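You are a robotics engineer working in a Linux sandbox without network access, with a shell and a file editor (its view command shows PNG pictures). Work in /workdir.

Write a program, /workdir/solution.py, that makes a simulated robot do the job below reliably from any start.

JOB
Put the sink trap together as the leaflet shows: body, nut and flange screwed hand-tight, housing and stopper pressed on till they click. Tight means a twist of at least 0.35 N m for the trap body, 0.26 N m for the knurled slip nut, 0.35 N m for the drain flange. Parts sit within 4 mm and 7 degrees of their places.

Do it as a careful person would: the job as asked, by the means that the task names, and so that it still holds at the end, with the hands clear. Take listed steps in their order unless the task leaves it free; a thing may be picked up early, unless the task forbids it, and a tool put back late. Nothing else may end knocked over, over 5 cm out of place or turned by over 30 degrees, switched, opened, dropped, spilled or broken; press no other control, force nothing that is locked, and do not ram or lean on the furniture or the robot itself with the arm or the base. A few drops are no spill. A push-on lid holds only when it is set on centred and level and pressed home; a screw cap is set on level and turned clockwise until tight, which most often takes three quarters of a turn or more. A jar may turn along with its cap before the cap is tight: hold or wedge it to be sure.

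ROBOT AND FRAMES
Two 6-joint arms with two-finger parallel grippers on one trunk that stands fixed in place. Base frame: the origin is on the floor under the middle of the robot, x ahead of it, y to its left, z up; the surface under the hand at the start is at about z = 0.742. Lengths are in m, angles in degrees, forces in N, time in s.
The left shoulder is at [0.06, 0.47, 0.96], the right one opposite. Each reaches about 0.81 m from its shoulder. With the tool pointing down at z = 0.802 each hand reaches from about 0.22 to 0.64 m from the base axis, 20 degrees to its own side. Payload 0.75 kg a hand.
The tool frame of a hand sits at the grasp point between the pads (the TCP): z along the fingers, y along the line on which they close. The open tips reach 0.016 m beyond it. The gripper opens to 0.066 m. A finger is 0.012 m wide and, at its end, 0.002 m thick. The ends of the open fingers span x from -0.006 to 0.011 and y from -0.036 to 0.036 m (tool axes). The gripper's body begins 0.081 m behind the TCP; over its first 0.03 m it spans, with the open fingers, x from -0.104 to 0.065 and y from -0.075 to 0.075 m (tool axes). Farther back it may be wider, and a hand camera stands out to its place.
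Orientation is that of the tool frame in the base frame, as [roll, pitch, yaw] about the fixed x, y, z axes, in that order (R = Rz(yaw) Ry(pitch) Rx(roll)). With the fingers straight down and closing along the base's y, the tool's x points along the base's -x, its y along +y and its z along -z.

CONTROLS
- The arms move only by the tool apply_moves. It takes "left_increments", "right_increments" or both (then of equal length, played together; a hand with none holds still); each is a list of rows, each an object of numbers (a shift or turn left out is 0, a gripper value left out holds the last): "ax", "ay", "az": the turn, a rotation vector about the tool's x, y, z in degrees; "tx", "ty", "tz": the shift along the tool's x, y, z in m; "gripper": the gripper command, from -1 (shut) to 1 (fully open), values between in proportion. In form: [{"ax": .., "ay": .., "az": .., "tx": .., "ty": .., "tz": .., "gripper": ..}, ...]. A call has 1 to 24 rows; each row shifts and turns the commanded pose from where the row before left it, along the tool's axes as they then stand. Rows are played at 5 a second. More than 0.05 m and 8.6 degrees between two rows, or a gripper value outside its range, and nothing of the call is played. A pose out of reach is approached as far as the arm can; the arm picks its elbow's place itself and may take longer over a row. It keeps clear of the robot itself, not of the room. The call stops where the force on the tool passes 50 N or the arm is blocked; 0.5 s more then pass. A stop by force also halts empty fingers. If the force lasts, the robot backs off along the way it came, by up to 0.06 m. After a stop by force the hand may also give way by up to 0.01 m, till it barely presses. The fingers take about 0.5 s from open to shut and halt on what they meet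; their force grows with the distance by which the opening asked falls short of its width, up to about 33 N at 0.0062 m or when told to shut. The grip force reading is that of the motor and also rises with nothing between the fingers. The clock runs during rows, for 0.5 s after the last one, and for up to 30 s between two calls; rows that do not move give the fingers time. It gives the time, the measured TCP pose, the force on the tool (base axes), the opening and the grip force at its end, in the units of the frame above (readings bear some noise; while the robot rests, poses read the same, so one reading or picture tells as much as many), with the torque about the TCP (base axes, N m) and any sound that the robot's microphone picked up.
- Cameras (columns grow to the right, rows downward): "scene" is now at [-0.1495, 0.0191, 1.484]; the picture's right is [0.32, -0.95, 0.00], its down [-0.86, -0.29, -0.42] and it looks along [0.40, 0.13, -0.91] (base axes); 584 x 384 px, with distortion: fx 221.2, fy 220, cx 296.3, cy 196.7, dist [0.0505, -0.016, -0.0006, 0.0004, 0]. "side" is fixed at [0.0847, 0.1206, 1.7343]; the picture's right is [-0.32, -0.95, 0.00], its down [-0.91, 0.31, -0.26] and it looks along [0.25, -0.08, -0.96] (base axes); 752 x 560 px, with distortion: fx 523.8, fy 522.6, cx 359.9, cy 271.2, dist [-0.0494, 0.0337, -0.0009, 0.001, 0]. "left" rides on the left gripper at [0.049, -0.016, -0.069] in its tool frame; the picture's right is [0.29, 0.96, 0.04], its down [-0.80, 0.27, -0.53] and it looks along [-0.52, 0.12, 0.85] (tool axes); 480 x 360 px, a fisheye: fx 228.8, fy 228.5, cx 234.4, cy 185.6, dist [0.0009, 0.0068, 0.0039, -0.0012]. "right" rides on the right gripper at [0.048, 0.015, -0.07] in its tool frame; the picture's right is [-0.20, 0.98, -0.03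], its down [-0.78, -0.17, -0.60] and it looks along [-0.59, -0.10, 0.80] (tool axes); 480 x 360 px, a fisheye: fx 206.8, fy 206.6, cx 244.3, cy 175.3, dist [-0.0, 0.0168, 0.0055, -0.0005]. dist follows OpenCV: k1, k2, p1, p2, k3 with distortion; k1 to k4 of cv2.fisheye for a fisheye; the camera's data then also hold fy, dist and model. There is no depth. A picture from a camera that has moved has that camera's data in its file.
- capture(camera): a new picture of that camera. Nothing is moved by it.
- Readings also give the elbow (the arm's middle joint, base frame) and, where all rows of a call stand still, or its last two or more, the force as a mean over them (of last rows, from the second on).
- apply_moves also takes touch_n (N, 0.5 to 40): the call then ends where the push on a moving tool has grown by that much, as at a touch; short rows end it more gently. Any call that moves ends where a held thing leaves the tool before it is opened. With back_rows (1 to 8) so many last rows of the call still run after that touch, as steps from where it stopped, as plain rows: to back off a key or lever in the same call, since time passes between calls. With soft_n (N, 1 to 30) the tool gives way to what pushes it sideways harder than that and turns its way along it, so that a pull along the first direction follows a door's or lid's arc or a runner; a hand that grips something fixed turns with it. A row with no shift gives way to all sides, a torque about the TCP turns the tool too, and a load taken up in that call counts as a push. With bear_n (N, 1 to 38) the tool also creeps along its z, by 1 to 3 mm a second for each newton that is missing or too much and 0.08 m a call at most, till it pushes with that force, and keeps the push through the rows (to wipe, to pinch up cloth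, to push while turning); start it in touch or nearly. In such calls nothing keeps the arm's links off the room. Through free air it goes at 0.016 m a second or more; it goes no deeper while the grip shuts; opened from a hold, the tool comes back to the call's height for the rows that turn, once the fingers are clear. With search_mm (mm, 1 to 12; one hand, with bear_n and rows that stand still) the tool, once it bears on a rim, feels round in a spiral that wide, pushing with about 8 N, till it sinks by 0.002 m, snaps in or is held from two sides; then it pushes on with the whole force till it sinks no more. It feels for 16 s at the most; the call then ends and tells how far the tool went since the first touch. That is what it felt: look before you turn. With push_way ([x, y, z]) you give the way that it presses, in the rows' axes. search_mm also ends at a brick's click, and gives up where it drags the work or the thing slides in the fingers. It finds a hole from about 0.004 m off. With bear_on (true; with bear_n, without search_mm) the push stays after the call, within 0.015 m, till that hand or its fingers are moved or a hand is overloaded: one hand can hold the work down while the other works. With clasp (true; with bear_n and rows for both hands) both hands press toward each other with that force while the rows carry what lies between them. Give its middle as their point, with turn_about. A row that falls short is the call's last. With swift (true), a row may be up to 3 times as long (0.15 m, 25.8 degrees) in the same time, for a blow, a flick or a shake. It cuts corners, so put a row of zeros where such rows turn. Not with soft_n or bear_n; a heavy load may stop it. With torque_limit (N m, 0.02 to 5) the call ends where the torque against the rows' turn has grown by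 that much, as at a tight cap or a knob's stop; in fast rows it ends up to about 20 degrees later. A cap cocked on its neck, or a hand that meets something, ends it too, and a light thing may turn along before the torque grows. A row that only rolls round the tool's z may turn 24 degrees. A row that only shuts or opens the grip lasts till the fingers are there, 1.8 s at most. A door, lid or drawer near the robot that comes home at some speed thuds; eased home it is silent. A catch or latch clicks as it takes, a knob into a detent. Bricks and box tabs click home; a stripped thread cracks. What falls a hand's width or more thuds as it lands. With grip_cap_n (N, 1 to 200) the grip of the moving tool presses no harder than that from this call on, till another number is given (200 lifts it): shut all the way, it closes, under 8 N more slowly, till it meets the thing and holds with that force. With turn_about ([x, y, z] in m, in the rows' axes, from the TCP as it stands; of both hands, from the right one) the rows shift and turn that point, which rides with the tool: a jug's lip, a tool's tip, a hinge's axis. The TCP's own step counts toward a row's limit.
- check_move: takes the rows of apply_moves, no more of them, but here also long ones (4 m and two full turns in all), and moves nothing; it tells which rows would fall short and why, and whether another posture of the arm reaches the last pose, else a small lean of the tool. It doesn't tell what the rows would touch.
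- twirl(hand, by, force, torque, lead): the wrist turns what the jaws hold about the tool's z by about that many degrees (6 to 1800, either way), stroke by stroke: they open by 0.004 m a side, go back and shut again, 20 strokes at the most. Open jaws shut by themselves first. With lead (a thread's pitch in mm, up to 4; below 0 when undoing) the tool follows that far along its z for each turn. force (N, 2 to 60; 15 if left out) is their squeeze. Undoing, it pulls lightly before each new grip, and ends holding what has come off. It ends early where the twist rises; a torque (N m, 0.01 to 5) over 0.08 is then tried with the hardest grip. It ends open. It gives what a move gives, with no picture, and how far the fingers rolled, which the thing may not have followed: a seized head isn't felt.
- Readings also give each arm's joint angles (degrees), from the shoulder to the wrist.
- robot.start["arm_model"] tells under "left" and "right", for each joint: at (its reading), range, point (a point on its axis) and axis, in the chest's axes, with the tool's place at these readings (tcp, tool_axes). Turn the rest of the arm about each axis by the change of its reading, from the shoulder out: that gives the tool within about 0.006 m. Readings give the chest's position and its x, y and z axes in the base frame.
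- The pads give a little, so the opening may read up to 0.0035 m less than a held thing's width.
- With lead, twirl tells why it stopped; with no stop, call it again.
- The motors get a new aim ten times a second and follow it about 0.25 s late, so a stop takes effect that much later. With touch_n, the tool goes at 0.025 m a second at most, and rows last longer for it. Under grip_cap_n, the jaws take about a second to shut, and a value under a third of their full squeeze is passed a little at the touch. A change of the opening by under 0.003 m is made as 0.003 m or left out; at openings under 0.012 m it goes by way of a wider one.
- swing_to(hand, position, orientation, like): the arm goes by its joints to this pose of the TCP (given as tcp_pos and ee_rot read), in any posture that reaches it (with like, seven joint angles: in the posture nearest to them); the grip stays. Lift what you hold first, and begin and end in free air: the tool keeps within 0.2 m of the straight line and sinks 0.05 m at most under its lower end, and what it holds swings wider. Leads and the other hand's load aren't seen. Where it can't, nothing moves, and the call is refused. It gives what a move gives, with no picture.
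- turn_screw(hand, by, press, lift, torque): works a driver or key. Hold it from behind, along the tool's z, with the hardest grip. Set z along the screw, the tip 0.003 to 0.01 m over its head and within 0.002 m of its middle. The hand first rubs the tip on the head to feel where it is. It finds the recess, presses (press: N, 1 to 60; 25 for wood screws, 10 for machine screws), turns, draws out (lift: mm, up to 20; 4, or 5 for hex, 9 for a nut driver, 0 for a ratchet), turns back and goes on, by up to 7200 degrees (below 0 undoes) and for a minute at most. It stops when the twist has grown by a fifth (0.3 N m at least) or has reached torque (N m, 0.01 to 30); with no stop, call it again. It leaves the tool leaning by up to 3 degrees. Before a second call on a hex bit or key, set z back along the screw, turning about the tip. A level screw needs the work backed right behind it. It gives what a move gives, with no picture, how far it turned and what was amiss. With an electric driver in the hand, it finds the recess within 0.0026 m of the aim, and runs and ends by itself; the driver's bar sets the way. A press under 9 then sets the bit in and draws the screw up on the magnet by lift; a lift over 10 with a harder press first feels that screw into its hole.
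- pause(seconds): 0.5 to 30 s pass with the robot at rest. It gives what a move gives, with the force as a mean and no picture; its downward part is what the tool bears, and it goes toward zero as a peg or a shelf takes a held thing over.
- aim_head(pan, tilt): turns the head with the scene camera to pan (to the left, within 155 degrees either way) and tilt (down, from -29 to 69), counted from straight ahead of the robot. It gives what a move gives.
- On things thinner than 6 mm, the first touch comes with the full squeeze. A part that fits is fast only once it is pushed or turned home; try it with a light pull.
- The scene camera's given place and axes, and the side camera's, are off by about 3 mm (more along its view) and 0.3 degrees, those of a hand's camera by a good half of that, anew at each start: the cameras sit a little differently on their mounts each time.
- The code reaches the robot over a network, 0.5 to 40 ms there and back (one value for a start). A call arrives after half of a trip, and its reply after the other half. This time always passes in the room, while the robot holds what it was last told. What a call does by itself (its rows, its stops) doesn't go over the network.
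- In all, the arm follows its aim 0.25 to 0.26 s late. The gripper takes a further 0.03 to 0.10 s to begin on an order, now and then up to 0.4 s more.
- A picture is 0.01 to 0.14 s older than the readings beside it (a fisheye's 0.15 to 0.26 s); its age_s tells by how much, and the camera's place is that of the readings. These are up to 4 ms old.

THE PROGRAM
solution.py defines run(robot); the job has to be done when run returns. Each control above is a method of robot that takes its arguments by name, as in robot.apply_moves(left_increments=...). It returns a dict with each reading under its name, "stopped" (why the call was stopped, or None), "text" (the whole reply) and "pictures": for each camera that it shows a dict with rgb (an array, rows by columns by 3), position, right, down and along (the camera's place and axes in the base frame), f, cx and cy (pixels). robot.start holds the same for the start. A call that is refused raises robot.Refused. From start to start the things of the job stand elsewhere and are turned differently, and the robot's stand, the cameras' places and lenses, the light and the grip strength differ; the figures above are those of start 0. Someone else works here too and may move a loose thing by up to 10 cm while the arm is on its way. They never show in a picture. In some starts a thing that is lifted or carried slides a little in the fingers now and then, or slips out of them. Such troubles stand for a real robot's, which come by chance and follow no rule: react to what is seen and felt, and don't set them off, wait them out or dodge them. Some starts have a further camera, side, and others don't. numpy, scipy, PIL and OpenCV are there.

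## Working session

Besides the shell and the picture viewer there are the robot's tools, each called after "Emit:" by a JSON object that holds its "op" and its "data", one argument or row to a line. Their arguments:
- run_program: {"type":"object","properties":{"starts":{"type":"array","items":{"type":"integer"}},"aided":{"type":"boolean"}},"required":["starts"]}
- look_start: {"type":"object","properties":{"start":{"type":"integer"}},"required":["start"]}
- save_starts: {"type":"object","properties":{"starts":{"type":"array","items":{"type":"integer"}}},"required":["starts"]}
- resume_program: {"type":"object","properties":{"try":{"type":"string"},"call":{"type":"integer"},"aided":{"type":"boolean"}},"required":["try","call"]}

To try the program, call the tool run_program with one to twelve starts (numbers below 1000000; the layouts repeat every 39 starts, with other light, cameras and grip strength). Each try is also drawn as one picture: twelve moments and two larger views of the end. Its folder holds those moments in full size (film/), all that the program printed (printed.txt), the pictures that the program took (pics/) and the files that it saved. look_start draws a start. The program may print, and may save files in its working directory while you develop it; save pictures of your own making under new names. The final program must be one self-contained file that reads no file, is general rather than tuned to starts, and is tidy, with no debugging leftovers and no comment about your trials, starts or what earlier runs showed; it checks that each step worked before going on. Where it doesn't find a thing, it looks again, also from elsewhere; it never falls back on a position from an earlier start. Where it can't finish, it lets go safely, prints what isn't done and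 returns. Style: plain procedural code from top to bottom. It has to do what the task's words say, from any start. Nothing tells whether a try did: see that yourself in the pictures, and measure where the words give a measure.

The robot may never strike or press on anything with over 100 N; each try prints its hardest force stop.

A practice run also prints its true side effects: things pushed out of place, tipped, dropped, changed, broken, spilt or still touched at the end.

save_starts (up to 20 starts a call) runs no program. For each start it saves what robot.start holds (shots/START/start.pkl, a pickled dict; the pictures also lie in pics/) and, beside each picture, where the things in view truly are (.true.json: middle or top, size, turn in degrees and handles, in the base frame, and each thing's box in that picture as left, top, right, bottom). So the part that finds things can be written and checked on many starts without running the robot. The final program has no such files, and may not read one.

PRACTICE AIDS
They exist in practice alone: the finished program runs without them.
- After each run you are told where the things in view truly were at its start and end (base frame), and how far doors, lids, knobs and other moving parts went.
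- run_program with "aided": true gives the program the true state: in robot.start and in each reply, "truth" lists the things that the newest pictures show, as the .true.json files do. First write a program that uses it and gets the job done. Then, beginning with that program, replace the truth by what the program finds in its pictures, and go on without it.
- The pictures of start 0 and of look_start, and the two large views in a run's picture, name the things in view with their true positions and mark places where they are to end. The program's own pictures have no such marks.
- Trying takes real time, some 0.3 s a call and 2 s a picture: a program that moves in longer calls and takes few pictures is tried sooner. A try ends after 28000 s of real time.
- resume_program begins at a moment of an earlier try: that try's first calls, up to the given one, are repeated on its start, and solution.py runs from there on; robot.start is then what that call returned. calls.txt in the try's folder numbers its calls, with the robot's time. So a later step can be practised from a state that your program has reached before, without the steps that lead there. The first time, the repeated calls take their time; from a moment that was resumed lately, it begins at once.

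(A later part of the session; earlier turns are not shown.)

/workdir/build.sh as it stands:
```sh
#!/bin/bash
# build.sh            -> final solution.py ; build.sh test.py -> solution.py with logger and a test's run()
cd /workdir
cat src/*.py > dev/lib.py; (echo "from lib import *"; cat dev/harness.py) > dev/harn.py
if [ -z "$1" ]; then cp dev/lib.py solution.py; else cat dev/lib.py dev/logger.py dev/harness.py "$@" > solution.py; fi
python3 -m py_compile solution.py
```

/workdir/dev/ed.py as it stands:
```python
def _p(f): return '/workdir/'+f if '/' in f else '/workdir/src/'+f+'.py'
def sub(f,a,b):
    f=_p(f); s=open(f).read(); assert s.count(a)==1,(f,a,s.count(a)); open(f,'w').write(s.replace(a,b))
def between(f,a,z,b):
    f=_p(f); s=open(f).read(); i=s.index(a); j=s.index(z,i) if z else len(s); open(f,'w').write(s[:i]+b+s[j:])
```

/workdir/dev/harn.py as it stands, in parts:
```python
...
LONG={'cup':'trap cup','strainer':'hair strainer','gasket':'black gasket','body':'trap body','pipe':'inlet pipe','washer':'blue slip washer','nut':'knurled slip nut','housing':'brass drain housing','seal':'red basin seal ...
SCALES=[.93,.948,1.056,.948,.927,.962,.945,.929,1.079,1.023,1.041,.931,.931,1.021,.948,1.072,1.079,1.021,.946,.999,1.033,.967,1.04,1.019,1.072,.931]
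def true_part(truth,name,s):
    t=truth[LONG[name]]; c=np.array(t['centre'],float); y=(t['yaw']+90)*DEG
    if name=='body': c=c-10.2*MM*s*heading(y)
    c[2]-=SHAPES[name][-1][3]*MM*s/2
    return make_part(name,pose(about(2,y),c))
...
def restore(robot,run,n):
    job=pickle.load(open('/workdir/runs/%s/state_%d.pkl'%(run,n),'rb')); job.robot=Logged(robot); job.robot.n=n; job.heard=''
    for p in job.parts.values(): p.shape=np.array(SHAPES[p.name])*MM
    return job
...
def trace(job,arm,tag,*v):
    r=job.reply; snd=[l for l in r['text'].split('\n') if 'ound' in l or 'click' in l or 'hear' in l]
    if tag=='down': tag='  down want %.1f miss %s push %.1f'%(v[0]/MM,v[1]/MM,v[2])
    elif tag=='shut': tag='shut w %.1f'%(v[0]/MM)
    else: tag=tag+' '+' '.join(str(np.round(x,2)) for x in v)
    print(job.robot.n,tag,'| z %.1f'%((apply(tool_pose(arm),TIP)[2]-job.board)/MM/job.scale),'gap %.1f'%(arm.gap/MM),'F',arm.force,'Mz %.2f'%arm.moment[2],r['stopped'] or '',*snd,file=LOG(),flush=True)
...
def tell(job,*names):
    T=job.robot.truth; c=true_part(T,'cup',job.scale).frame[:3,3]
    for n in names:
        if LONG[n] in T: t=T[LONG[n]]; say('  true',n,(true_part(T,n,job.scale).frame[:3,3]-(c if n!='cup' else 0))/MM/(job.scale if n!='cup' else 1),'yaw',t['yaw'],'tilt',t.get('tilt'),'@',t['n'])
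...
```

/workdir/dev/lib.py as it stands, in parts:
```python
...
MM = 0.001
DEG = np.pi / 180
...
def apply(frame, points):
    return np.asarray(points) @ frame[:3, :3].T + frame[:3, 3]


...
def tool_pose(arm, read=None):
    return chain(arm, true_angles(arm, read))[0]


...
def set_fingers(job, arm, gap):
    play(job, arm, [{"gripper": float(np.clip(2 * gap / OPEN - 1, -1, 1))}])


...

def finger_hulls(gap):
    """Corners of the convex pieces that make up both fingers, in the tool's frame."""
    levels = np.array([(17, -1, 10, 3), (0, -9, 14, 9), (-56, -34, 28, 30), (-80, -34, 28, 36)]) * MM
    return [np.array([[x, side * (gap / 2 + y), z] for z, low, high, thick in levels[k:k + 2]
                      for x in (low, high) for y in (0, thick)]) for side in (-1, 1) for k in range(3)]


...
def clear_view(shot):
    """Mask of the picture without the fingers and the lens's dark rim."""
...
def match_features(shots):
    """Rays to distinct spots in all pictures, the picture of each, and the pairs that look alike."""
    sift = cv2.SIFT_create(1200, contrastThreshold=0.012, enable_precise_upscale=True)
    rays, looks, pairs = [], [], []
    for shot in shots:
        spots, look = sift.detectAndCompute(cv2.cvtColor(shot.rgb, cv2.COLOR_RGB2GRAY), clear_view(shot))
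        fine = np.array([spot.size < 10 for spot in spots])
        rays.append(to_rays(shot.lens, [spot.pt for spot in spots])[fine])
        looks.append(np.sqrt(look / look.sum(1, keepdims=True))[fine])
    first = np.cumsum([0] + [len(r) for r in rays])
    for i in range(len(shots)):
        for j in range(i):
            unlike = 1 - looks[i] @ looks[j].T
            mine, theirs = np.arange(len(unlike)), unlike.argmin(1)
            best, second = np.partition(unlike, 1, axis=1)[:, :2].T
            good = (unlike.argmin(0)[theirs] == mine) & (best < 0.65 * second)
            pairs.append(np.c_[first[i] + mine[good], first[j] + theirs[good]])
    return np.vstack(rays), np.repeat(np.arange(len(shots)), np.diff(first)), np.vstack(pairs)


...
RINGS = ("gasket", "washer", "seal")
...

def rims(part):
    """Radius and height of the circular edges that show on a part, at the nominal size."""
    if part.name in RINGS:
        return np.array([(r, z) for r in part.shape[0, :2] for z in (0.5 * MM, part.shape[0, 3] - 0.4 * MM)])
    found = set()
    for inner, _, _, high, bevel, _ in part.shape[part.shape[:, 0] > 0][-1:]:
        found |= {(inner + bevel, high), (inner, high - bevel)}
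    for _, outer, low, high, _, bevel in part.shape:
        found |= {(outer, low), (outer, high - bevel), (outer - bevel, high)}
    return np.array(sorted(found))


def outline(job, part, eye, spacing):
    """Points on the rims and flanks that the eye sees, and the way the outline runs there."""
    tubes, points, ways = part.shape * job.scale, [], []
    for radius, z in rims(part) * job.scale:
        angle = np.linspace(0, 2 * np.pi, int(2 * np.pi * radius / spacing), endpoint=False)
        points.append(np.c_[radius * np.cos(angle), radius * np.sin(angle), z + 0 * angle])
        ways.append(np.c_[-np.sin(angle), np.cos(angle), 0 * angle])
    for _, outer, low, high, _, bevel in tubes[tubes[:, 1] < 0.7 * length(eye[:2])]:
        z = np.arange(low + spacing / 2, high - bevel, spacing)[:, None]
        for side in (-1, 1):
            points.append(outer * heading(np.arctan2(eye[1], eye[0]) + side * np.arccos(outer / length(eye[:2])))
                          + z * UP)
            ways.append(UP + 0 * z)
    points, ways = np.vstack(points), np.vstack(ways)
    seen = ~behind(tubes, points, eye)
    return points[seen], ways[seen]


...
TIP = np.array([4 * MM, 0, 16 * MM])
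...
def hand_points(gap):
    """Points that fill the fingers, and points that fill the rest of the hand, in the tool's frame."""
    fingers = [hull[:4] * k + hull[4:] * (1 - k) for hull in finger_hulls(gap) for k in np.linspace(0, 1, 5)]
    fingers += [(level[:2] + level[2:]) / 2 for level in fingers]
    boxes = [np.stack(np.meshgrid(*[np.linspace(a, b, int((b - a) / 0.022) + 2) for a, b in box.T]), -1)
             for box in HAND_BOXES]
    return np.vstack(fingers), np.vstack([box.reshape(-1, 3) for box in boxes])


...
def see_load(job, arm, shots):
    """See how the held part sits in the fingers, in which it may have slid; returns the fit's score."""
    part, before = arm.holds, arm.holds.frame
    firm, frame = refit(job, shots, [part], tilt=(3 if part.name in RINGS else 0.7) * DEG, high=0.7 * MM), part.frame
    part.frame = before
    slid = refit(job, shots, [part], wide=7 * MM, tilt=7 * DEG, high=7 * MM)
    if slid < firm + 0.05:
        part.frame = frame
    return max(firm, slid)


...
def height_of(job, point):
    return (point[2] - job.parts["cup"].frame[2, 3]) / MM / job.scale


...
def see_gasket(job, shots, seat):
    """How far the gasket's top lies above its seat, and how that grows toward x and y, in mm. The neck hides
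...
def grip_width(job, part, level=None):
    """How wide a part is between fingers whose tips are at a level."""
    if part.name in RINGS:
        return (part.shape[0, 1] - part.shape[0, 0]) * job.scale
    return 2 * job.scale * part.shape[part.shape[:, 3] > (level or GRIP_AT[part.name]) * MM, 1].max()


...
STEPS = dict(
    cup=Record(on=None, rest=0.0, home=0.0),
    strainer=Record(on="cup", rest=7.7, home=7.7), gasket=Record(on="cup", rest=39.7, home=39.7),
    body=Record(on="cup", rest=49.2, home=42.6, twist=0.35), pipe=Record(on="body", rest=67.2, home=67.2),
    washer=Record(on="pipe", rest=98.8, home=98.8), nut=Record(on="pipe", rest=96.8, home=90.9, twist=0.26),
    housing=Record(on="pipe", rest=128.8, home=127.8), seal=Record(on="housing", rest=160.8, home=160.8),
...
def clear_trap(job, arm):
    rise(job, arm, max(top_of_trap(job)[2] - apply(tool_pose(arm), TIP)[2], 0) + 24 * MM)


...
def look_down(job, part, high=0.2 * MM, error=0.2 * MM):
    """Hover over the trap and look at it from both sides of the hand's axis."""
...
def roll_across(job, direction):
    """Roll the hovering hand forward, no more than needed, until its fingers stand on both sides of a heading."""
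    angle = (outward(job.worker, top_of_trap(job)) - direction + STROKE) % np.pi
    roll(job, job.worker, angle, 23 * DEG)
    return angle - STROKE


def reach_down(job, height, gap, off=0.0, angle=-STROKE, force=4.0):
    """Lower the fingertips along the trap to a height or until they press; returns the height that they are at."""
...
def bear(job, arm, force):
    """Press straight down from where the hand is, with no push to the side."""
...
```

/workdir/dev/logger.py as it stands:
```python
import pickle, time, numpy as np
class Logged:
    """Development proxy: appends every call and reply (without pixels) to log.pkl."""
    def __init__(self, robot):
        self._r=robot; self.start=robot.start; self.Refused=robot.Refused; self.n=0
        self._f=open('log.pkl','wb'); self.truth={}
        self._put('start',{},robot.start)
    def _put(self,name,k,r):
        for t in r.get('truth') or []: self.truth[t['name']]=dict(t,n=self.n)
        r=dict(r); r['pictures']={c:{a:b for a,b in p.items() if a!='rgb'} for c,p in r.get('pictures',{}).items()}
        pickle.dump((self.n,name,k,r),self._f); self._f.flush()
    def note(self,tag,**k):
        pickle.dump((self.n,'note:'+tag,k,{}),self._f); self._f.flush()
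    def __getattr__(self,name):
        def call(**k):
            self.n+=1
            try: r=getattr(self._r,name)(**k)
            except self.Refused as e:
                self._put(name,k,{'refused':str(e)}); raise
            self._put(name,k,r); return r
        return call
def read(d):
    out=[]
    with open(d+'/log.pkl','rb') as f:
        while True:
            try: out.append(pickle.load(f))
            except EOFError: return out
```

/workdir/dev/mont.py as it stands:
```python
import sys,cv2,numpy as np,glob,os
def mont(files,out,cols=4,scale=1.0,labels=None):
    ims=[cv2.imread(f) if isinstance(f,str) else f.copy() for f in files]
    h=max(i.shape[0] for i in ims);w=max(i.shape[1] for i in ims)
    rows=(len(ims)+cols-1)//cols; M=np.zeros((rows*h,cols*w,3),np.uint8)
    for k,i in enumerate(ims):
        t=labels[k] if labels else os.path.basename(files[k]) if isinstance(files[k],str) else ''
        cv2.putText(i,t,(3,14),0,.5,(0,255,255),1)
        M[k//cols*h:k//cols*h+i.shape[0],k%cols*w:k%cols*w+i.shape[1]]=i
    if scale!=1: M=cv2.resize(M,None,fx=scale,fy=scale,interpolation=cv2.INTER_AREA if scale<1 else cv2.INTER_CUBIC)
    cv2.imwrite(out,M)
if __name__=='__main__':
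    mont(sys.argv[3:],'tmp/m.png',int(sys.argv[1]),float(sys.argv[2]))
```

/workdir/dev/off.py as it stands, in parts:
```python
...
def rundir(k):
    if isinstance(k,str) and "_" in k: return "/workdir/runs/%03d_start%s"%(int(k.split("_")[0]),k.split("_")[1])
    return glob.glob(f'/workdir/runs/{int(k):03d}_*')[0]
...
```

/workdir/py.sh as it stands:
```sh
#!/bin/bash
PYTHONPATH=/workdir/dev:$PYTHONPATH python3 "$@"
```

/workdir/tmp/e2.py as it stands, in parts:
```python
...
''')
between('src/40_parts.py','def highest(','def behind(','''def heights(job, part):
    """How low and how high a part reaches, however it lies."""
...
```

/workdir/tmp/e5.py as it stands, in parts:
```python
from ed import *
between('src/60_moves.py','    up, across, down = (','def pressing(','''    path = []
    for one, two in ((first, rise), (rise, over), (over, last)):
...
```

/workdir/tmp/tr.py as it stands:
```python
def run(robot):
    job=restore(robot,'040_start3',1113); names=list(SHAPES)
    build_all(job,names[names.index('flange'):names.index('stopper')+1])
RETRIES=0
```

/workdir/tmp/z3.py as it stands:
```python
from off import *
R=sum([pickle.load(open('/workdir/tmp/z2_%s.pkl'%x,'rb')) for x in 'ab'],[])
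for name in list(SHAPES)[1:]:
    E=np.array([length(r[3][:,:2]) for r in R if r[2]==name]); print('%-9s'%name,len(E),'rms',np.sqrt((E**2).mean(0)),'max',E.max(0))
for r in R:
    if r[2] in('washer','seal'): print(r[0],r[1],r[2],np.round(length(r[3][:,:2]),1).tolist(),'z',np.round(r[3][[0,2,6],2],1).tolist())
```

View /workdir/tmp/m.png

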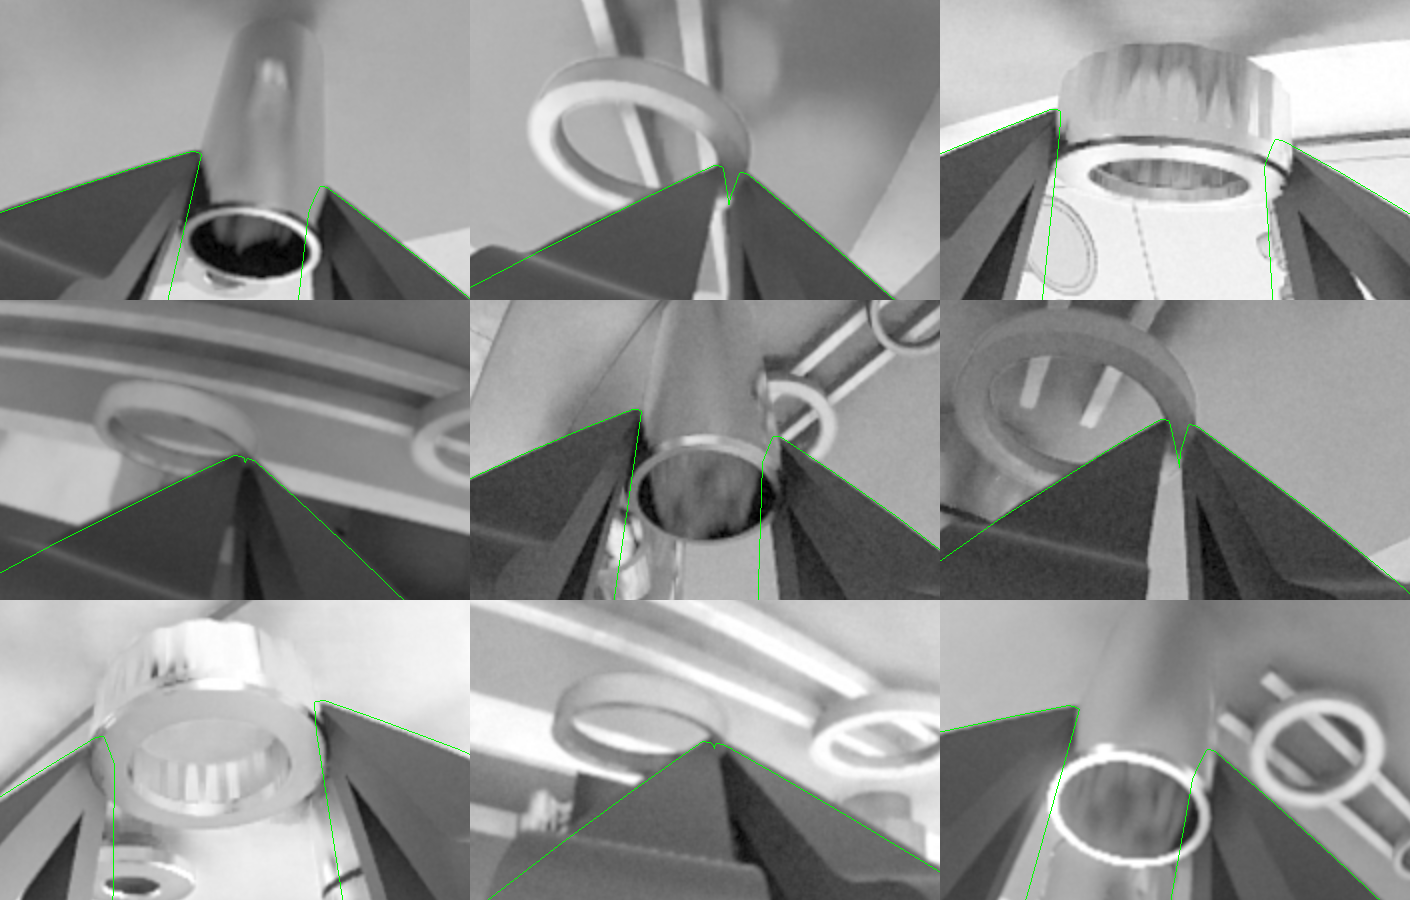

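```bash
cd /workdir && cat > tmp/e.py <<'E'
import sys; sys.path.insert(0,'/workdir/dev')
from ed import *
sub('35_calib','''def finger_hulls(gap):
    """Corners of the convex pieces that make up both fingers, in the tool's frame."""
    levels = np.array([(17, -1, 10, 3), (0, -9, 14, 9), (-56, -34, 28, 30), (-80, -34, 28, 36)]) * MM
    return [np.array([[x, side * (gap / 2 + y), z] for z, low, high, thick in levels[k:k + 2]
                      for x in (low, high) for y in (0, thick)])''','''def finger_hulls(gap, margin=0.0):
    """Corners of the convex pieces that make up both fingers, in the tool's frame."""
    levels = np.array([(16, -1, 7.3, 3), (0, -9, 11, 9), (-56, -34, 27, 30), (-80, -34, 27, 36)]) * MM
    return [np.array([[x, side * (gap / 2 + y), z] for z, low, high, thick in levels[k:k + 2]
                      for x in (low, high + margin) for y in (0, thick)])''')
sub('60_moves','''    fingers = [hull[:4] * k + hull[4:] * (1 - k) for hull in finger_hulls(gap) for k in np.linspace(0, 1, 5)]''',
'''    fingers = [hull[:4] * k + hull[4:] * (1 - k) for hull in finger_hulls(gap, 2.5 * MM) for k in np.linspace(0, 1, 5)]''')
sub('35_calib','''        spots, look = sift.detectAndCompute(cv2.cvtColor(shot.rgb, cv2.COLOR_RGB2GRAY), clear_view(shot))
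''','''        mask = cv2.erode(clear_view(shot), np.ones((9, 9)))
        spots, look = sift.detectAndCompute(cv2.cvtColor(shot.rgb, cv2.COLOR_RGB2GRAY), mask)
''')
sub('40_parts','''def rims(part):
    """Radius and height of the circular edges that show on a part, at the nominal size."""
    if part.name in RINGS:
        return np.array([(r, z) for r in part.shape[0, :2] for z in (0.5 * MM, part.shape[0, 3] - 0.4 * MM)])
''','''def seen_shape(part):
    """A part's tubes as they show; a ring's rounded edges make it look thinner than it is."""
    return part.shape + np.array([0, 0, 0.5, -0.4, 0, 0]) * MM * (part.name in RINGS)


def rims(part):
    """Radius and height of the circular edges that show on a part, at the nominal size."""
    if part.name in RINGS:
        return np.array([(r, z) for r in part.shape[0, :2] for z in seen_shape(part)[0, 2:4]])
''')
sub('40_parts','tubes, points, ways = part.shape * job.scale, [], []','tubes, points, ways = seen_shape(part) * job.scale, [], []')
E
./py.sh tmp/e.py && ./build.sh && (./py.sh tmp/z2.py a 44_1 44_2 44_4 44_9 50_6 & ./py.sh tmp/z2.py b 44_15 50_7 50_8 50_9; wait; ./py.sh tmp/z3.py)
```

```text
strainer  9 rms [ 0.91  0.97  0.91  0.97  0.92  0.97  0.97] max [ 1.34  1.60  1.39  1.61  1.41  1.61  1.59]
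gasket    9 rms [ 0.63  0.65  0.66  0.66  0.66  0.66  0.68] max [ 1.05  1.05  1.05  1.05  1.06  1.06  1.06]
body      9 rms [ 0.95  0.96  1.04  0.95  1.07  0.96  0.89] max [ 1.60  1.60  1.76  1.60  1.63  1.60  1.59]
pipe      9 rms [ 1.41  0.99  1.01  1.18  1.18  1.19  0.90] max [ 3.25  1.42  1.48  1.82  1.94  2.13  1.32]
washer    8 rms [ 1.11  1.08  1.07  1.09  1.07  1.07  1.10] max [ 1.68  1.74  1.68  1.79  1.71  1.71  1.80]
nut       8 rms [ 0.70  0.71  0.71  0.71  0.71  0.71  1.38] max [ 0.87  0.89  0.86  0.90  0.86  0.89  2.69]
housing   9 rms [ 0.99  1.00  1.00  1.04  0.99  1.03  1.04] max [ 1.68  1.74  1.67  1.73  1.68  1.73  1.75]
seal      10 rms [ 0.99  1.00  1.05  0.94  0.96  0.96  1.29] max [ 1.46  1.37  1.47  1.40  1.40  1.40  2.34]
flange    7 rms [ 1.61  1.62  1.60  1.59  1.60  1.59  1.58] max [ 2.34  2.35  2.36  2.36  2.36  2.41  2.41]
stopper   8 rms [ 1.53  1.78  1.66  2.01  1.69  2.00  2.68] max [ 2.85  2.83  3.32  3.25  3.35  3.32  3.93]
44_1 729 washer [1.2, 1.2, 1.2, 1.2, 1.2, 1.2, 1.2] z [-0.1, -0.1, 0.0]
44_1 1180 seal [0.5, 0.6, 0.6, 0.6, 0.6, 0.6, 0.6] z [-0.2, -0.2, -0.2]
44_2 740 washer [0.9, 0.6, 0.6, 0.6, 0.6, 0.6, 0.6] z [1.0, 0.8, 0.8]
44_2 1193 seal [0.7, 0.7, 0.8, 0.8, 0.8, 0.8, 0.8] z [-0.2, -0.4, -0.3]
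44_4 1252 washer [0.7, 0.7, 0.7, 0.7, 0.7, 0.7, 0.7] z [1.0, 0.9, 0.9]
44_4 1716 seal [1.0, 1.3, 1.3, 1.2, 1.3, 1.3, 1.3] z [1.0, 0.9, 0.8]
50_6 676 washer [1.1, 0.9, 0.9, 0.9, 0.8, 0.8, 0.9] z [0.2, -0.1, -0.1]
50_6 1189 seal [1.2, 1.2, 1.2, 1.2, 1.2, 1.2, 1.2] z [0.6, 0.6, 0.6]
44_15 628 washer [0.7, 0.7, 0.6, 0.6, 0.6, 0.6, 0.7] z [1.0, 0.7, 1.1]
44_15 1108 seal [1.2, 1.2, 1.2, 1.1, 1.2, 1.1, 1.1] z [0.6, 0.6, 0.6]
50_7 1467 washer [1.7, 1.7, 1.7, 1.7, 1.7, 1.7, 1.7] z [2.0, 1.9, 1.9]
50_7 1928 seal [1.5, 1.4, 1.4, 1.4, 1.4, 1.4, 1.4] z [-0.3, -0.2, -0.1]
50_8 643 washer [0.2, 0.2, 0.3, 0.3, 0.3, 0.3, 0.4] z [-0.4, -0.1, 0.1]
50_8 1166 seal [0.1, 0.1, 0.1, 0.1, 0.1, 0.1, 0.1] z [0.0, -0.0, -0.0]
50_9 654 washer [1.6, 1.7, 1.7, 1.8, 1.7, 1.7, 1.8] z [1.9, 1.9, 2.0]
50_9 2004 seal [1.3, 1.3, 1.2, 1.1, 1.0, 1.0, 1.9] z [-1.6, 3.0, -3.3]
50_9 2013 seal [1.0, 1.0, 1.5, 0.5, 0.8, 0.8, 2.3] z [-2.3, 2.0, -4.0]
50_9 2298 seal [0.5, 0.5, 0.5, 0.5, 0.5, 0.5, 0.5] z [0.6, 0.6, 0.7]
```

```bash
cd /workdir && cat > tmp/e.py <<'E'
import sys; sys.path.insert(0,'/workdir/dev')
from ed import *
sub('70_look','* DEG, high=0.7 * MM), part.frame','* DEG, high=1.5 * MM), part.frame')
E
./py.sh tmp/e.py; cat dev/harness.py | head -90; cat tmp/h1.py; sed -n 60,179p src/60_moves.py
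```

```text
LONG={'cup':'trap cup','strainer':'hair strainer','gasket':'black gasket','body':'trap body','pipe':'inlet pipe','washer':'blue slip washer','nut':'knurled slip nut','housing':'brass drain housing','seal':'red basin seal','flange':'drain flange','stopper':'pop-up stopper'}
SCALES=[.93,.948,1.056,.948,.927,.962,.945,.929,1.079,1.023,1.041,.931,.931,1.021,.948,1.072,1.079,1.021,.946,.999,1.033,.967,1.04,1.019,1.072,.931]
def true_part(truth,name,s):
    t=truth[LONG[name]]; c=np.array(t['centre'],float); y=(t['yaw']+90)*DEG
    if name=='body': c=c-10.2*MM*s*heading(y)
    c[2]-=SHAPES[name][-1][3]*MM*s/2
    return make_part(name,pose(about(2,y),c))
def tilt_of(F): return angle_between(F[:3,2],UP)/DEG
np.set_printoptions(precision=2,suppress=True,linewidth=220,sign=' ',floatmode='fixed')
import pickle,copy,time
def checkpoint(job):
    r=job.robot; sh=getattr(job,'shots',None); job.robot=None; job.shots=None
    pickle.dump(job,open('state_%d.pkl'%r.n,'wb')); job.robot=r; job.shots=sh; print('checkpoint',r.n)
def restore(robot,run,n):
    job=pickle.load(open('/workdir/runs/%s/state_%d.pkl'%(run,n),'rb')); job.robot=Logged(robot); job.robot.n=n; job.heard=''
    for p in job.parts.values(): p.shape=np.array(SHAPES[p.name])*MM
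    return job
def near_views(shots,p,n=8):
    c=p.frame[:3,3]+UP*p.shape[-1,3]
    v=[s for s in shots if sample(clear_view(s),project(s,c[None]))[0]>0]
    return sorted(v,key=lambda s:length(camera_pose(s)[:3,3]-c))[:n]
def parts_from_truth(job,shots,truth):
    job.scale=truth['inlet pipe']['size'][2]/.075
    off=np.zeros(3)
    for it in range(3):
        job.parts={}; d=[]
        for n in SHAPES:
            p=true_part(truth,n,job.scale); c=p.frame[:3,3].copy(); p.frame[:3,3]+=off
            fit_parts(job,near_views(shots,p),[p],doubt=(5,3,2)[it]*MM,tilt=(8 if truth[LONG[n]].get('tilt',0)>3 else .1)*DEG,size=.01 if it==1 and n in('seal','gasket') else 1e-5); job.parts[n]=p; d.append(p.frame[:3,3]-c)
        off=np.median(d,0)
    job.off=off; job.board=job.parts['seal'].frame[2,3]-7.5*MM
def setup(robot):
    robot=Logged(robot); s=robot.start
    job=Record(robot=robot,heard='',arms=[make_arm(s,h) for h in('left','right')]); take_readings(job,s)
    for a in job.arms: swing(job,a,PARKED)
    shots=[x for a in job.arms for x in survey(job,a)]
    cal=calibrate(job,shots); parts_from_truth(job,shots,robot.truth); map_surroundings(job,cal.points); job.built=[]; print('scale',job.scale,'off',job.off/MM)
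    checkpoint(job); return job
def state(job,arm,tag=''):
    T=tool_pose(arm); r=job.reply
    snd=[l for l in r['text'].split('\n') if 'ound' in l or 'click' in l or 'hear' in l]
    print(job.robot.n,tag,'tip',(apply(T,TIP)-[0,0,job.board])/MM,'gap %.1f gf %.1f'%(arm.gap/MM,r[arm.name+'_gripper_force']),'F',arm.force,'M',arm.moment,'dq',(arm.aim-arm.read)/DEG,r['stopped'] or '',*snd)
VERBOSE=[True]
def trace(job,arm,tag,*v):
    r=job.reply; snd=[l for l in r['text'].split('\n') if 'ound' in l or 'click' in l or 'hear' in l]
    if tag=='down': tag='  down want %.1f miss %s push %.1f'%(v[0]/MM,v[1]/MM,v[2])
    elif tag=='shut': tag='shut w %.1f'%(v[0]/MM)
    else: tag=tag+' '+' '.join(str(np.round(x,2)) for x in v)
    print(job.robot.n,tag,'| z %.1f'%((apply(tool_pose(arm),TIP)[2]-job.board)/MM/job.scale),'gap %.1f'%(arm.gap/MM),'F',arm.force,'Mz %.2f'%arm.moment[2],r['stopped'] or '',*snd,file=LOG(),flush=True)
_log=[]
def LOG():
    if not _log: _log.append(open('trace.txt','w'))
    return _log[0]
def say(*a): print(*a,file=LOG(),flush=True)
def trace_fit(job,shots,parts,b,sc):
    a=place_of(parts[0],shots[0])
    say(job.robot.n,'fit',parts[0].name,'x%d'%len(parts),'held' if parts[0].hand else '','score %.2f'%sc,'moved',(a[:3,3]-b[:3,3])/MM,'tilt',a[:2,2]/DEG,'z %.1f'%((a[2,3]-job.board)/MM/job.scale),truth_note(job,parts[0],a))
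    job.robot.note('look',errors=[x.errors for x in job.arms],scale=job.scale,fit=[p.name for p in parts],parts={p.name:(p.frame,p.hand and p.hand.name) for p in job.parts.values()},label=parts[0].name+' %.2f'%sc,count=len(shots))
def tell(job,*names):
    T=job.robot.truth; c=true_part(T,'cup',job.scale).frame[:3,3]
    for n in names:
        if LONG[n] in T: t=T[LONG[n]]; say('  true',n,(true_part(T,n,job.scale).frame[:3,3]-(c if n!='cup' else 0))/MM/(job.scale if n!='cup' else 1),'yaw',t['yaw'],'tilt',t.get('tilt'),'@',t['n'])
def truth_note(job,p,a):
    t=job.robot.truth.get(LONG[p.name])
    if not t or t['n']<job.robot.n-1 or not hasattr(job,'off'): return ''
    c=true_part(job.robot.truth,p.name,job.scale).frame[:3,3]+UP*p.shape[-1,3]*job.scale/2
    return '| err %s ttilt %s yaw %s'%((apply(place_of(p),UP*p.shape[-1,3]*job.scale/2)-c-job.off)/MM,t.get('tilt'),t['yaw'])
def trace_found(job,*ts):
  for t in ts:
    say('  found',t.name,'%.2f'%t.merit,t.frame[:3,3]/MM-[0,0,job.board/MM],'tilt %.0f'%tilt_of(t.frame))
def trace_trouble(job,e):
    import traceback
    print('   at call',job.robot.n); say(job.robot.n,'TROUBLE',e,[f.name for f in traceback.extract_tb(e.__traceback__)][1:])
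    if job.robot.truth and hasattr(job,'scale'): job.robot.capture(camera='scene'); tell(job,*SHAPES)
def trace_done(job,part):
    print(part.name,'done at %.0f s'%job.reply['t'],end=' ')
    if job.robot.truth: tell(job,*job.built[-2:])
    checkpoint(job)
_run,_find=run,find_everything
def find_everything(job):
    _find(job); T=job.robot.truth
    if T:
        d=np.array([middle_of(job,p)-(T[LONG[n]]['centre'] if n!='body' else middle_of(job,true_part(T,n,job.scale))) for n,p in job.parts.items()]); job.off=np.median(d,0)
        print('off',job.off/MM,'worst %.1f'%(length(d-job.off).max()/MM),end=' ')
    print('scale %.3f'%job.scale,end=' '); checkpoint(job)
def run(robot): _run(Logged(robot))
# h1.py RUN a b part [ref]: true pose history of a part relative to another, only bigger changes
from off import *
k=sys.argv[1]; a,b=int(sys.argv[2]),int(sys.argv[3]); p=LONG[sys.argv[4]]; ref=LONG[sys.argv[5]] if len(sys.argv)>5 else None
last=None; T={}; c=0
for n,name,kw,r in read(rundir(k)):
    now={t['name']:t for t in r.get('truth') or []}; T.update(now)
    if a<=n<=b and p in now and (ref is None or ref in now):
        s=np.r_[(np.array(T[p]['centre'])-(T[ref]['centre'] if ref else 0))*1000,T[p].get('tilt',0)].round().astype(int)
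        if last is None or (abs(s-last)>[2,2,1,2]).any():
            last=s; c+=1
            if c<45: print(n,*s,end='; ')
print()
    """Joint angles for a pose, raised over the base and drawn in toward the shoulder as far as needed."""
    tool = shifted(tool, max(-over_base(arm, tool), 0) * UP)
    inward = unit((arm.shoulder - tool[:3, 3]) * [1, 1, 0])
    for draw in np.arange(0, 0.2, 0.004):
        q = solve(arm, shifted(tool, inward * draw), near)
        if q is not None:
            return q
    raise RuntimeError("a pose is out of the %s arm's reach" % arm.name)


def eased(arm, first, last, step):
    """Joint angles from first to last, gently at both ends."""
    one, two = chain(arm, first)[0], chain(arm, last)[0]
    count = int(max(length(two[:3, 3] - one[:3, 3]) / step, abs(last - first).max() / (6 * DEG))) + 1
    return [first + (last - first) * (1 - np.cos(np.pi * k / count)) / 2 for k in range(1, count + 1)]


def travel(job, arm, goal):
    """Go to a tool pose: up, across at the lowest height that clears everything, and down.
    Rows can't take the wrist through its straight posture, so there the arm swings by its joints."""
    first = true_angles(arm)
    last = nearest_posture(arm, goal, None)
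    ends = [chain(arm, q)[0] for q in (first, last)]
    load = load_points(job, arm)
    for height in job.board + np.arange(0.04, 0.38, 0.03):
        rise, over = [nearest_posture(arm, shifted(tool, UP * max(height - tool[2, 3], 0)), q)
                      for tool, q in zip(ends, (first, last))]
        if all(clearance(job, arm, chain(arm, q)[0], arm.gap, load=load) > 10 * MM
               for q in [rise] + eased(arm, rise, over, 20 * MM)):
            break
    path = eased(arm, first, rise, 20 * MM) + eased(arm, rise, over, 20 * MM) + eased(arm, over, last, 20 * MM)
    if any(q[4] * first[4] < 0 for q in path):
        path = [q for q in path if abs(q[4]) > 15 * DEG] + [last]
    rows = []
    for before, q in zip([first] + path, path):
        if before[4] * q[4] < 0:
            follow(job, arm, rows or [before], free=False)
            swing(job, arm, q)
            rows = []
        rows.append(q)
    follow(job, arm, rows)
    if length((tool_pose(arm) - ends[1])[:3, 3]) > 25 * MM:
        raise RuntimeError("the %s arm didn't get where it was sent" % arm.name)


def pressing(arm, q, force):
    """Further motor aim with which the fingertips press straight down."""
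    return -jacobian(arm, q, apply(chain(arm, q)[0], TIP * UP))[2] * force / STIFFNESS


def work_point(arm):
    """The underside of the part in the hand, or else the fingertips, in the tool's frame."""
    return arm.holds.frame[:3, 3] if arm.holds else TIP


def miss_of(arm, goal):
    return apply(tool_pose(arm), work_point(arm)) - apply(goal, work_point(arm))


def feed(job, arm, goal, most=4.0, way=-UP):
    """Go on straight to a pose in short steps, shortest at both ends, where touches are expected.
    Stops once the hand presses with the given force; returns the distance that is left."""
    miss = miss_of(arm, goal)
    first, left, lag, free, push = -miss @ way, -miss @ way, 0.0, -arm.force @ way, 0.0
    while left > 0.8 * MM and (lag < 2 * MM or push < most) and push < most + 5 and lag < 20 * MM:
        step = np.clip(0.4 * min(left, first - left) * (lag < 1.5 * MM and push < 2), 2 * MM, 6 * MM)
        step = min(step, max(left, 1.2 * MM))
        creep(job, arm, apply(tool_pose(arm), work_point(arm)), step * way, -0.6 * (miss + left * way))
        miss = miss_of(arm, goal)
        gone, left, push = left + miss @ way, -miss @ way, -arm.force @ way - free
        lag = max(lag + step - gone, 0) * (0.5 if gone > 0.5 * step else 1)
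        free += 0.4 * push * (lag < 1 * MM)
        trace(job, arm, "down", step, miss, lag / MM)
    return left


def straight(job, arm, goal, free=False):
    """Go straight to a pose with the same orientation, gently at first."""
    shift = tool_pose(arm)[:3, 3] - goal[:3, 3]
    shares = 1 - np.linspace(0, 1, int(length(shift) / (7 * MM)) + 3)[1:] ** 1.5
    follow(job, arm, [nearest_posture(arm, shifted(goal, shift * share), true_angles(arm)) for share in shares], free)


def rise(job, arm, height):
    straight(job, arm, shifted(tool_pose(arm), height * UP))


def run_up(arm, goal):
    """Where a descent to a pose begins: above it and a little aside, so that shoulder and elbow are already
    turning their way when the hand gets there."""
    _, axes, points = chain(arm, nearest_posture(arm, goal, None))
    swings = np.cross(axes[1:3], points[3] - points[1:3])
    return 18 * MM * UP + 0.7 * DEG * np.sign(UP @ np.linalg.pinv(swings)) @ swings


def line_up(job, arm, goal, slack=1 * MM):
    """Come down to a pose in free air; go up and come again if the hand ends beside it."""
    offset, start = np.zeros(3), run_up(arm, goal)
    for _ in range(3):
        if length(miss_of(arm, goal) - start) > 5 * MM:
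            straight(job, arm, shifted(goal, start + offset))
        straight(job, arm, shifted(goal, 0.45 * start + offset), free=True)
        feed(job, arm, goal)
        if length(miss_of(arm, goal)[:2]) < slack:
            return
        offset = offset - miss_of(arm, goal) * [1, 1, 0]


def leaning(yaw, lean):
    """Orientation of a hand whose fingers point down and, by the lean, toward the heading yaw."""
    return about(2, yaw) @ about(1, -lean) @ FINGERS_DOWN


def park(job, arm):
    if abs(true_angles(arm) - PARKED).max() > 5 * DEG:
        travel(job, arm, chain(arm, PARKED)[0])


def other_arm(job, arm):
    return job.arms[arm is job.arms[0]]
```

```bash
cd /workdir && grep -h "ring seen\|ring felt" runs/050_start7/trace.txt | head -12 | cut -c1-230; cat dev/res.sh dev/tr.sh
```

```text
233 ring seen 6.0 2.55 78.69 | z 95.3 gap 65.9 F [ 0.70 -2.30 -1.40] Mz -0.01 
262 ring felt 3.32 | z 45.5 gap 44.2 F [-1.90  3.00 13.40] Mz 0.00 
270 ring seen 4.0 0.5 0.0 | z 93.7 gap 65.9 F [ 3.40 -2.80 -1.30] Mz 0.00 
1480 ring seen 0.0 0.0 0.0 | z 173.2 gap 65.8 F [ 4.10 -3.70 -0.20] Mz 0.00 
1512 ring felt -0.84 | z 103.8 gap 31.8 F [ 0.30 -0.40 14.50] Mz 0.01 
1520 ring seen 0.0 0.0 0.0 | z 172.9 gap 65.8 F [ 3.80 -4.90 -0.30] Mz 0.01 
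1942 ring seen 0.0 0.0 0.0 | z 199.0 gap 65.9 F [-3.00  3.20 -0.60] Mz 0.03 
1956 ring felt -0.58 | z 166.9 gap 40.2 F [ 2.00 -0.80 14.00] Mz 0.00 
1964 ring seen 0.0 0.0 0.0 | z 198.5 gap 65.9 F [ 2.70 -1.60 -0.20] Mz 0.02 
#!/bin/bash
# res.sh RUN_startK N first [last] : build a program that resumes at checkpoint N with the parts first..last
cd /workdir
cat > tmp/tr.py <<EOT
def run(robot):
    job=restore(robot,'$1',$2); names=list(SHAPES)
    build_all(job,names[names.index('$3'):names.index('${4:-stopper}')+1])
RETRIES=${5:-0}
EOT
./build.sh tmp/tr.py
#!/bin/bash
# tr.sh RUN [first last]: short trace
awk -v a=${2:-0} -v b=${3:-99999} '{if ($1+0>0) n=$1} n>=a && n<=b' /workdir/runs/$1/trace.txt | grep -v ' down \|found\| fit \| turn \| bear \|reached\| shut ' | sed 's/ | z .* F / F/' | cut -c1-150
```

```bash
cd /workdir && cat > tmp/k2.py <<'E'
from off import *
import re
for k in sys.argv[1:]:
    d=rundir(k); s=SCALES[int(k.split('_')[1])]; L=read(d); TR={}
    for n,name,kw,r in L:
        now={t['name']:t for t in r.get('truth') or []}
        if now: TR[n]=now
    cur=None; out=[]; felt=None
    for l in open(d+'/trace.txt'):
        w=l.split()
        if '===== take' in l: cur=w[3]; felt=None
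        if 'ring felt' in l: felt=float(w[3])
        if 'ring seen' in l and felt is not None:
            T=TR.get(int(w[0]),{})
            if LONG[cur] in T and LONG['cup'] in T:
                z=(true_part(T,cur,s).frame[2,3]-true_part(T,'cup',s).frame[2,3])/MM/s-STEPS[cur].home
                out.append('%s f%.1f s%s/%.0f T%.1f/%s'%(cur[0],felt,w[3],float(w[4]),z,T[LONG[cur]].get('tilt',0)) if cur=='gasket' else '%s f%.1f T%.1f'%(cur[0],felt,z))
    print(k,'; '.join(out[:9]))
E
./py.sh tmp/k2.py $(ls -d runs/04[1-9]_* runs/050_* | while read d; do [ -f $d/trace.txt ] && grep -q "ring felt" $d/trace.txt && echo $d; done | sed 's/runs.0//; s/_start/_/')
```

```text
42_0 g f1.2 s1.5/2 T0.9/1; w f1.0 T0.5; s f0.8 T1.5
42_15 g f1.6 s1.5/1 T-0.3/0
42_5 g f-0.3 s3.0/2 T2.5/6; g f-0.2 s1.0/2 T0.4/0; w f-0.1 T0.1; s f-0.6 T-0.0
42_8 g f1.0 s1.0/3 T0.6/0
44_1 g f0.9 s6.5/3 T7.0/14; g f0.9 s6.5/5 T7.0/14; g f1.0 s0.5/4 T0.6/1; w f0.2 T0.1; s f0.3 T0.9
44_15 g f-0.1 s1.0/3 T-0.3/0; w f0.0 T-0.2; s f-0.0 T-0.2
44_2 g f0.4 s2.0/2 T0.9/1; w f-0.1 T-0.0; s f0.1 T-0.0
44_4 g f3.0 s4.0/1 T3.1/3; g f3.1 s3.5/2 T3.1/3; g f2.1 s3.5/1 T2.1/1; g f2.1 s3.5/2 T2.1/0; g f2.0 s3.5/1 T2.1/0; g f2.5 s3.5/1 T2.1/0; g f1.7 s3.0/2 T2.1/0; g f1.7 s3.0/2 T2.1/1; g f1.3 s3.0/2 T2.1/0
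44_6 g f-0.5 s0.5/3 T-0.4/0; w f-0.6 T0.4
44_7 g f-2.7 s-1.0/2 T-40.0/180; g f-2.8 s-1.0/2 T-40.0/180; g f-2.7 s-1.0/1 T-40.0/180; g f-2.8 s-1.0/2 T-40.0/180; g f-2.5 s-2.0/1 T-40.0/180; g f-2.6 s-1.5/0 T-40.0/180; g f-2.6 s-1.0/1 T-40.0/180; g f-2.7 s-1.5/2 T-40.0/180; g f-2.6 s-1.0/2 T-40.0/180
44_8 g f0.9 s1.0/2 T0.6/0
44_9 g f-1.4 s0.5/2 T0.4/0
50_6 g f0.5 s1.5/2 T0.7/1; w f0.0 T0.4; s f-0.4 T0.3
50_7 g f3.3 s4.0/0 T3.1/0; w f-0.8 T-0.5; s f-0.6 T-0.5
50_8 g f0.9 s1.0/2 T0.6/0; w f1.4 T0.2; s f0.8 T0.7
50_9 g f-0.7 s1.0/3 T1.4/1; w f37.3 T37.6; w f36.5 T37.6; w f28.6 T37.6; w f31.2 T36.6; w f32.1 T36.6; w f28.4 T37.6; w f33.9 T37.6; w f37.9 T36.6
```

```bash
cd /workdir && cat > tmp/t1.py <<'E'
def run(robot):
    job=restore(robot,'050_start7',270); arm=job.worker; ring=job.parts['gasket']; neck=job.parts['cup']; top=42.7
    gap = 2 * neck.shape[-1, 1] * job.scale + 0.6 * grip_width(job, ring)
    for aside in (0,90):
        shots=look_down(job,neck); print('seen',see_gasket(job,shots,top)); tell(job,'gasket')
        angle=roll_across(job,ring.heading-aside*DEG)
        felt=reach_down(job,top-4,gap,TIP[0],angle,12); print('felt',felt-top,arm.force,gap/MM,arm.gap/MM)
        for f in (12,16,20,24):
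            bear(job,arm,f); print(f,height_of(job,apply(tool_pose(arm),TIP))-top,arm.force)
        bear(job,arm,0); set_fingers(job,arm,gap+14*MM); clear_trap(job,arm)
    shots=look_down(job,neck); print('seen',see_gasket(job,shots,top)); tell(job,'gasket')
E
./build.sh tmp/t1.py
```

```text
(no output)
```

Emit:
{"op": "resume_program", "data": {
  "try": "050_start7",
  "call": 270,
  "aided": true
}}

```text
start 7: the program ran to its end; ended at 409 s after 92 calls; force stops 0; side effects: none; picture: runs/052_start7/film.png
truly, at the start (base frame, m): trap cup middle [0.53, 0.109, 0.762], turned 174.0 degrees; hair strainer middle [0.481, 0.206, 0.764], turned 156.0 degrees; black gasket middle [0.351, 0.33, 0.747], turned -109.0 degrees; inlet pipe middle [0.361, 0.079, 0.773], turned 41.0 degrees; blue slip washer middle [0.353, 0.243, 0.748], turned 96.0 degrees; red basin seal middle [0.359, 0.154, 0.749], turned -76.0 degrees; trap body middle [0.535, -0.027, 0.764], turned -83.0 degrees; knurled slip nut middle [0.297, -0.176, 0.745], turned -27.0 degrees; brass drain housing middle [0.409, -0.267, 0.756], turned -72.0 degrees; drain flange middle [0.396, -0.088, 0.747], turned 105.0 degrees; pop-up stopper middle [0.54, -0.143, 0.75], turned -65.0 degrees; plumbing board middle [0.433, 0.04, 0.739], turned -87.0 degrees
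truly, at the end (base frame, m): trap cup middle [0.443, 0.111, 0.762], turned 93.0 degrees; hair strainer middle [0.442, 0.111, 0.771], turned 145.0 degrees; black gasket middle [0.443, 0.111, 0.776], turned -96.0 degrees; inlet pipe middle [0.361, 0.079, 0.773], turned 41.0 degrees; blue slip washer middle [0.353, 0.243, 0.748], turned 96.0 degrees; red basin seal middle [0.359, 0.154, 0.749], turned -76.0 degrees; trap body middle [0.535, -0.027, 0.764], turned -83.0 degrees; knurled slip nut middle [0.297, -0.176, 0.745], turned -27.0 degrees; brass drain housing middle [0.409, -0.267, 0.756], turned -72.0 degrees; drain flange middle [0.397, -0.088, 0.747], turned 105.0 degrees; pop-up stopper middle [0.54, -0.143, 0.75], turned -65.0 degrees; plumbing board middle [0.433, 0.04, 0.739], turned -87.0 degrees; sink trap leaflet middle [0.736, 0.105, 0.865], turned -100.0 degrees; coral towel middle [0.648, -0.485, 0.753], its own corners [[0.602, -0.374, 0.738], [0.568, -0.484, 0.738], [0.554, -0.604, 0.739], [0.634, -0.392, 0.774]], 29% lying open
seen [ 4.00  0.50  0.00]
felt 0.06777308127529125 [ 1.20 -0.80 14.10] 44.07810341583825 44.0
12 -0.03801781691765882 [-2.11  1.87 20.26]
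16 -0.029824214885778133 [-2.42  2.54 23.69]
20 -0.13379743402369115 [-2.49  2.30 28.68]
24 -0.1358848779567765 [-1.55  1.55 32.52]
seen [ 1.00  2.00 -2.00]
felt -0.2111023387802291 [-4.30  4.80 19.60] 44.07810341583825 44.0
12 -0.09616329884496366 [-3.66  3.49 19.52]
16 -0.0935962104941126 [-3.78  3.61 23.56]
20 -0.1990912471775701 [-2.11  1.70 27.14]
24 -0.1990912471775701 [-1.86  1.69 31.01]
seen [ 0.50  2.00 -3.00]
```

```bash
cd /workdir && grep true runs/052_*/trace.txt
```

```text
  true gasket [  1.07   0.00  42.73] yaw -96.0 tilt 0 @ 276
  true gasket [ 0.00 -1.07 39.52] yaw -96.0 tilt 0 @ 327
  true gasket [  0.00   0.00  39.52] yaw -96.0 tilt 0 @ 362
```

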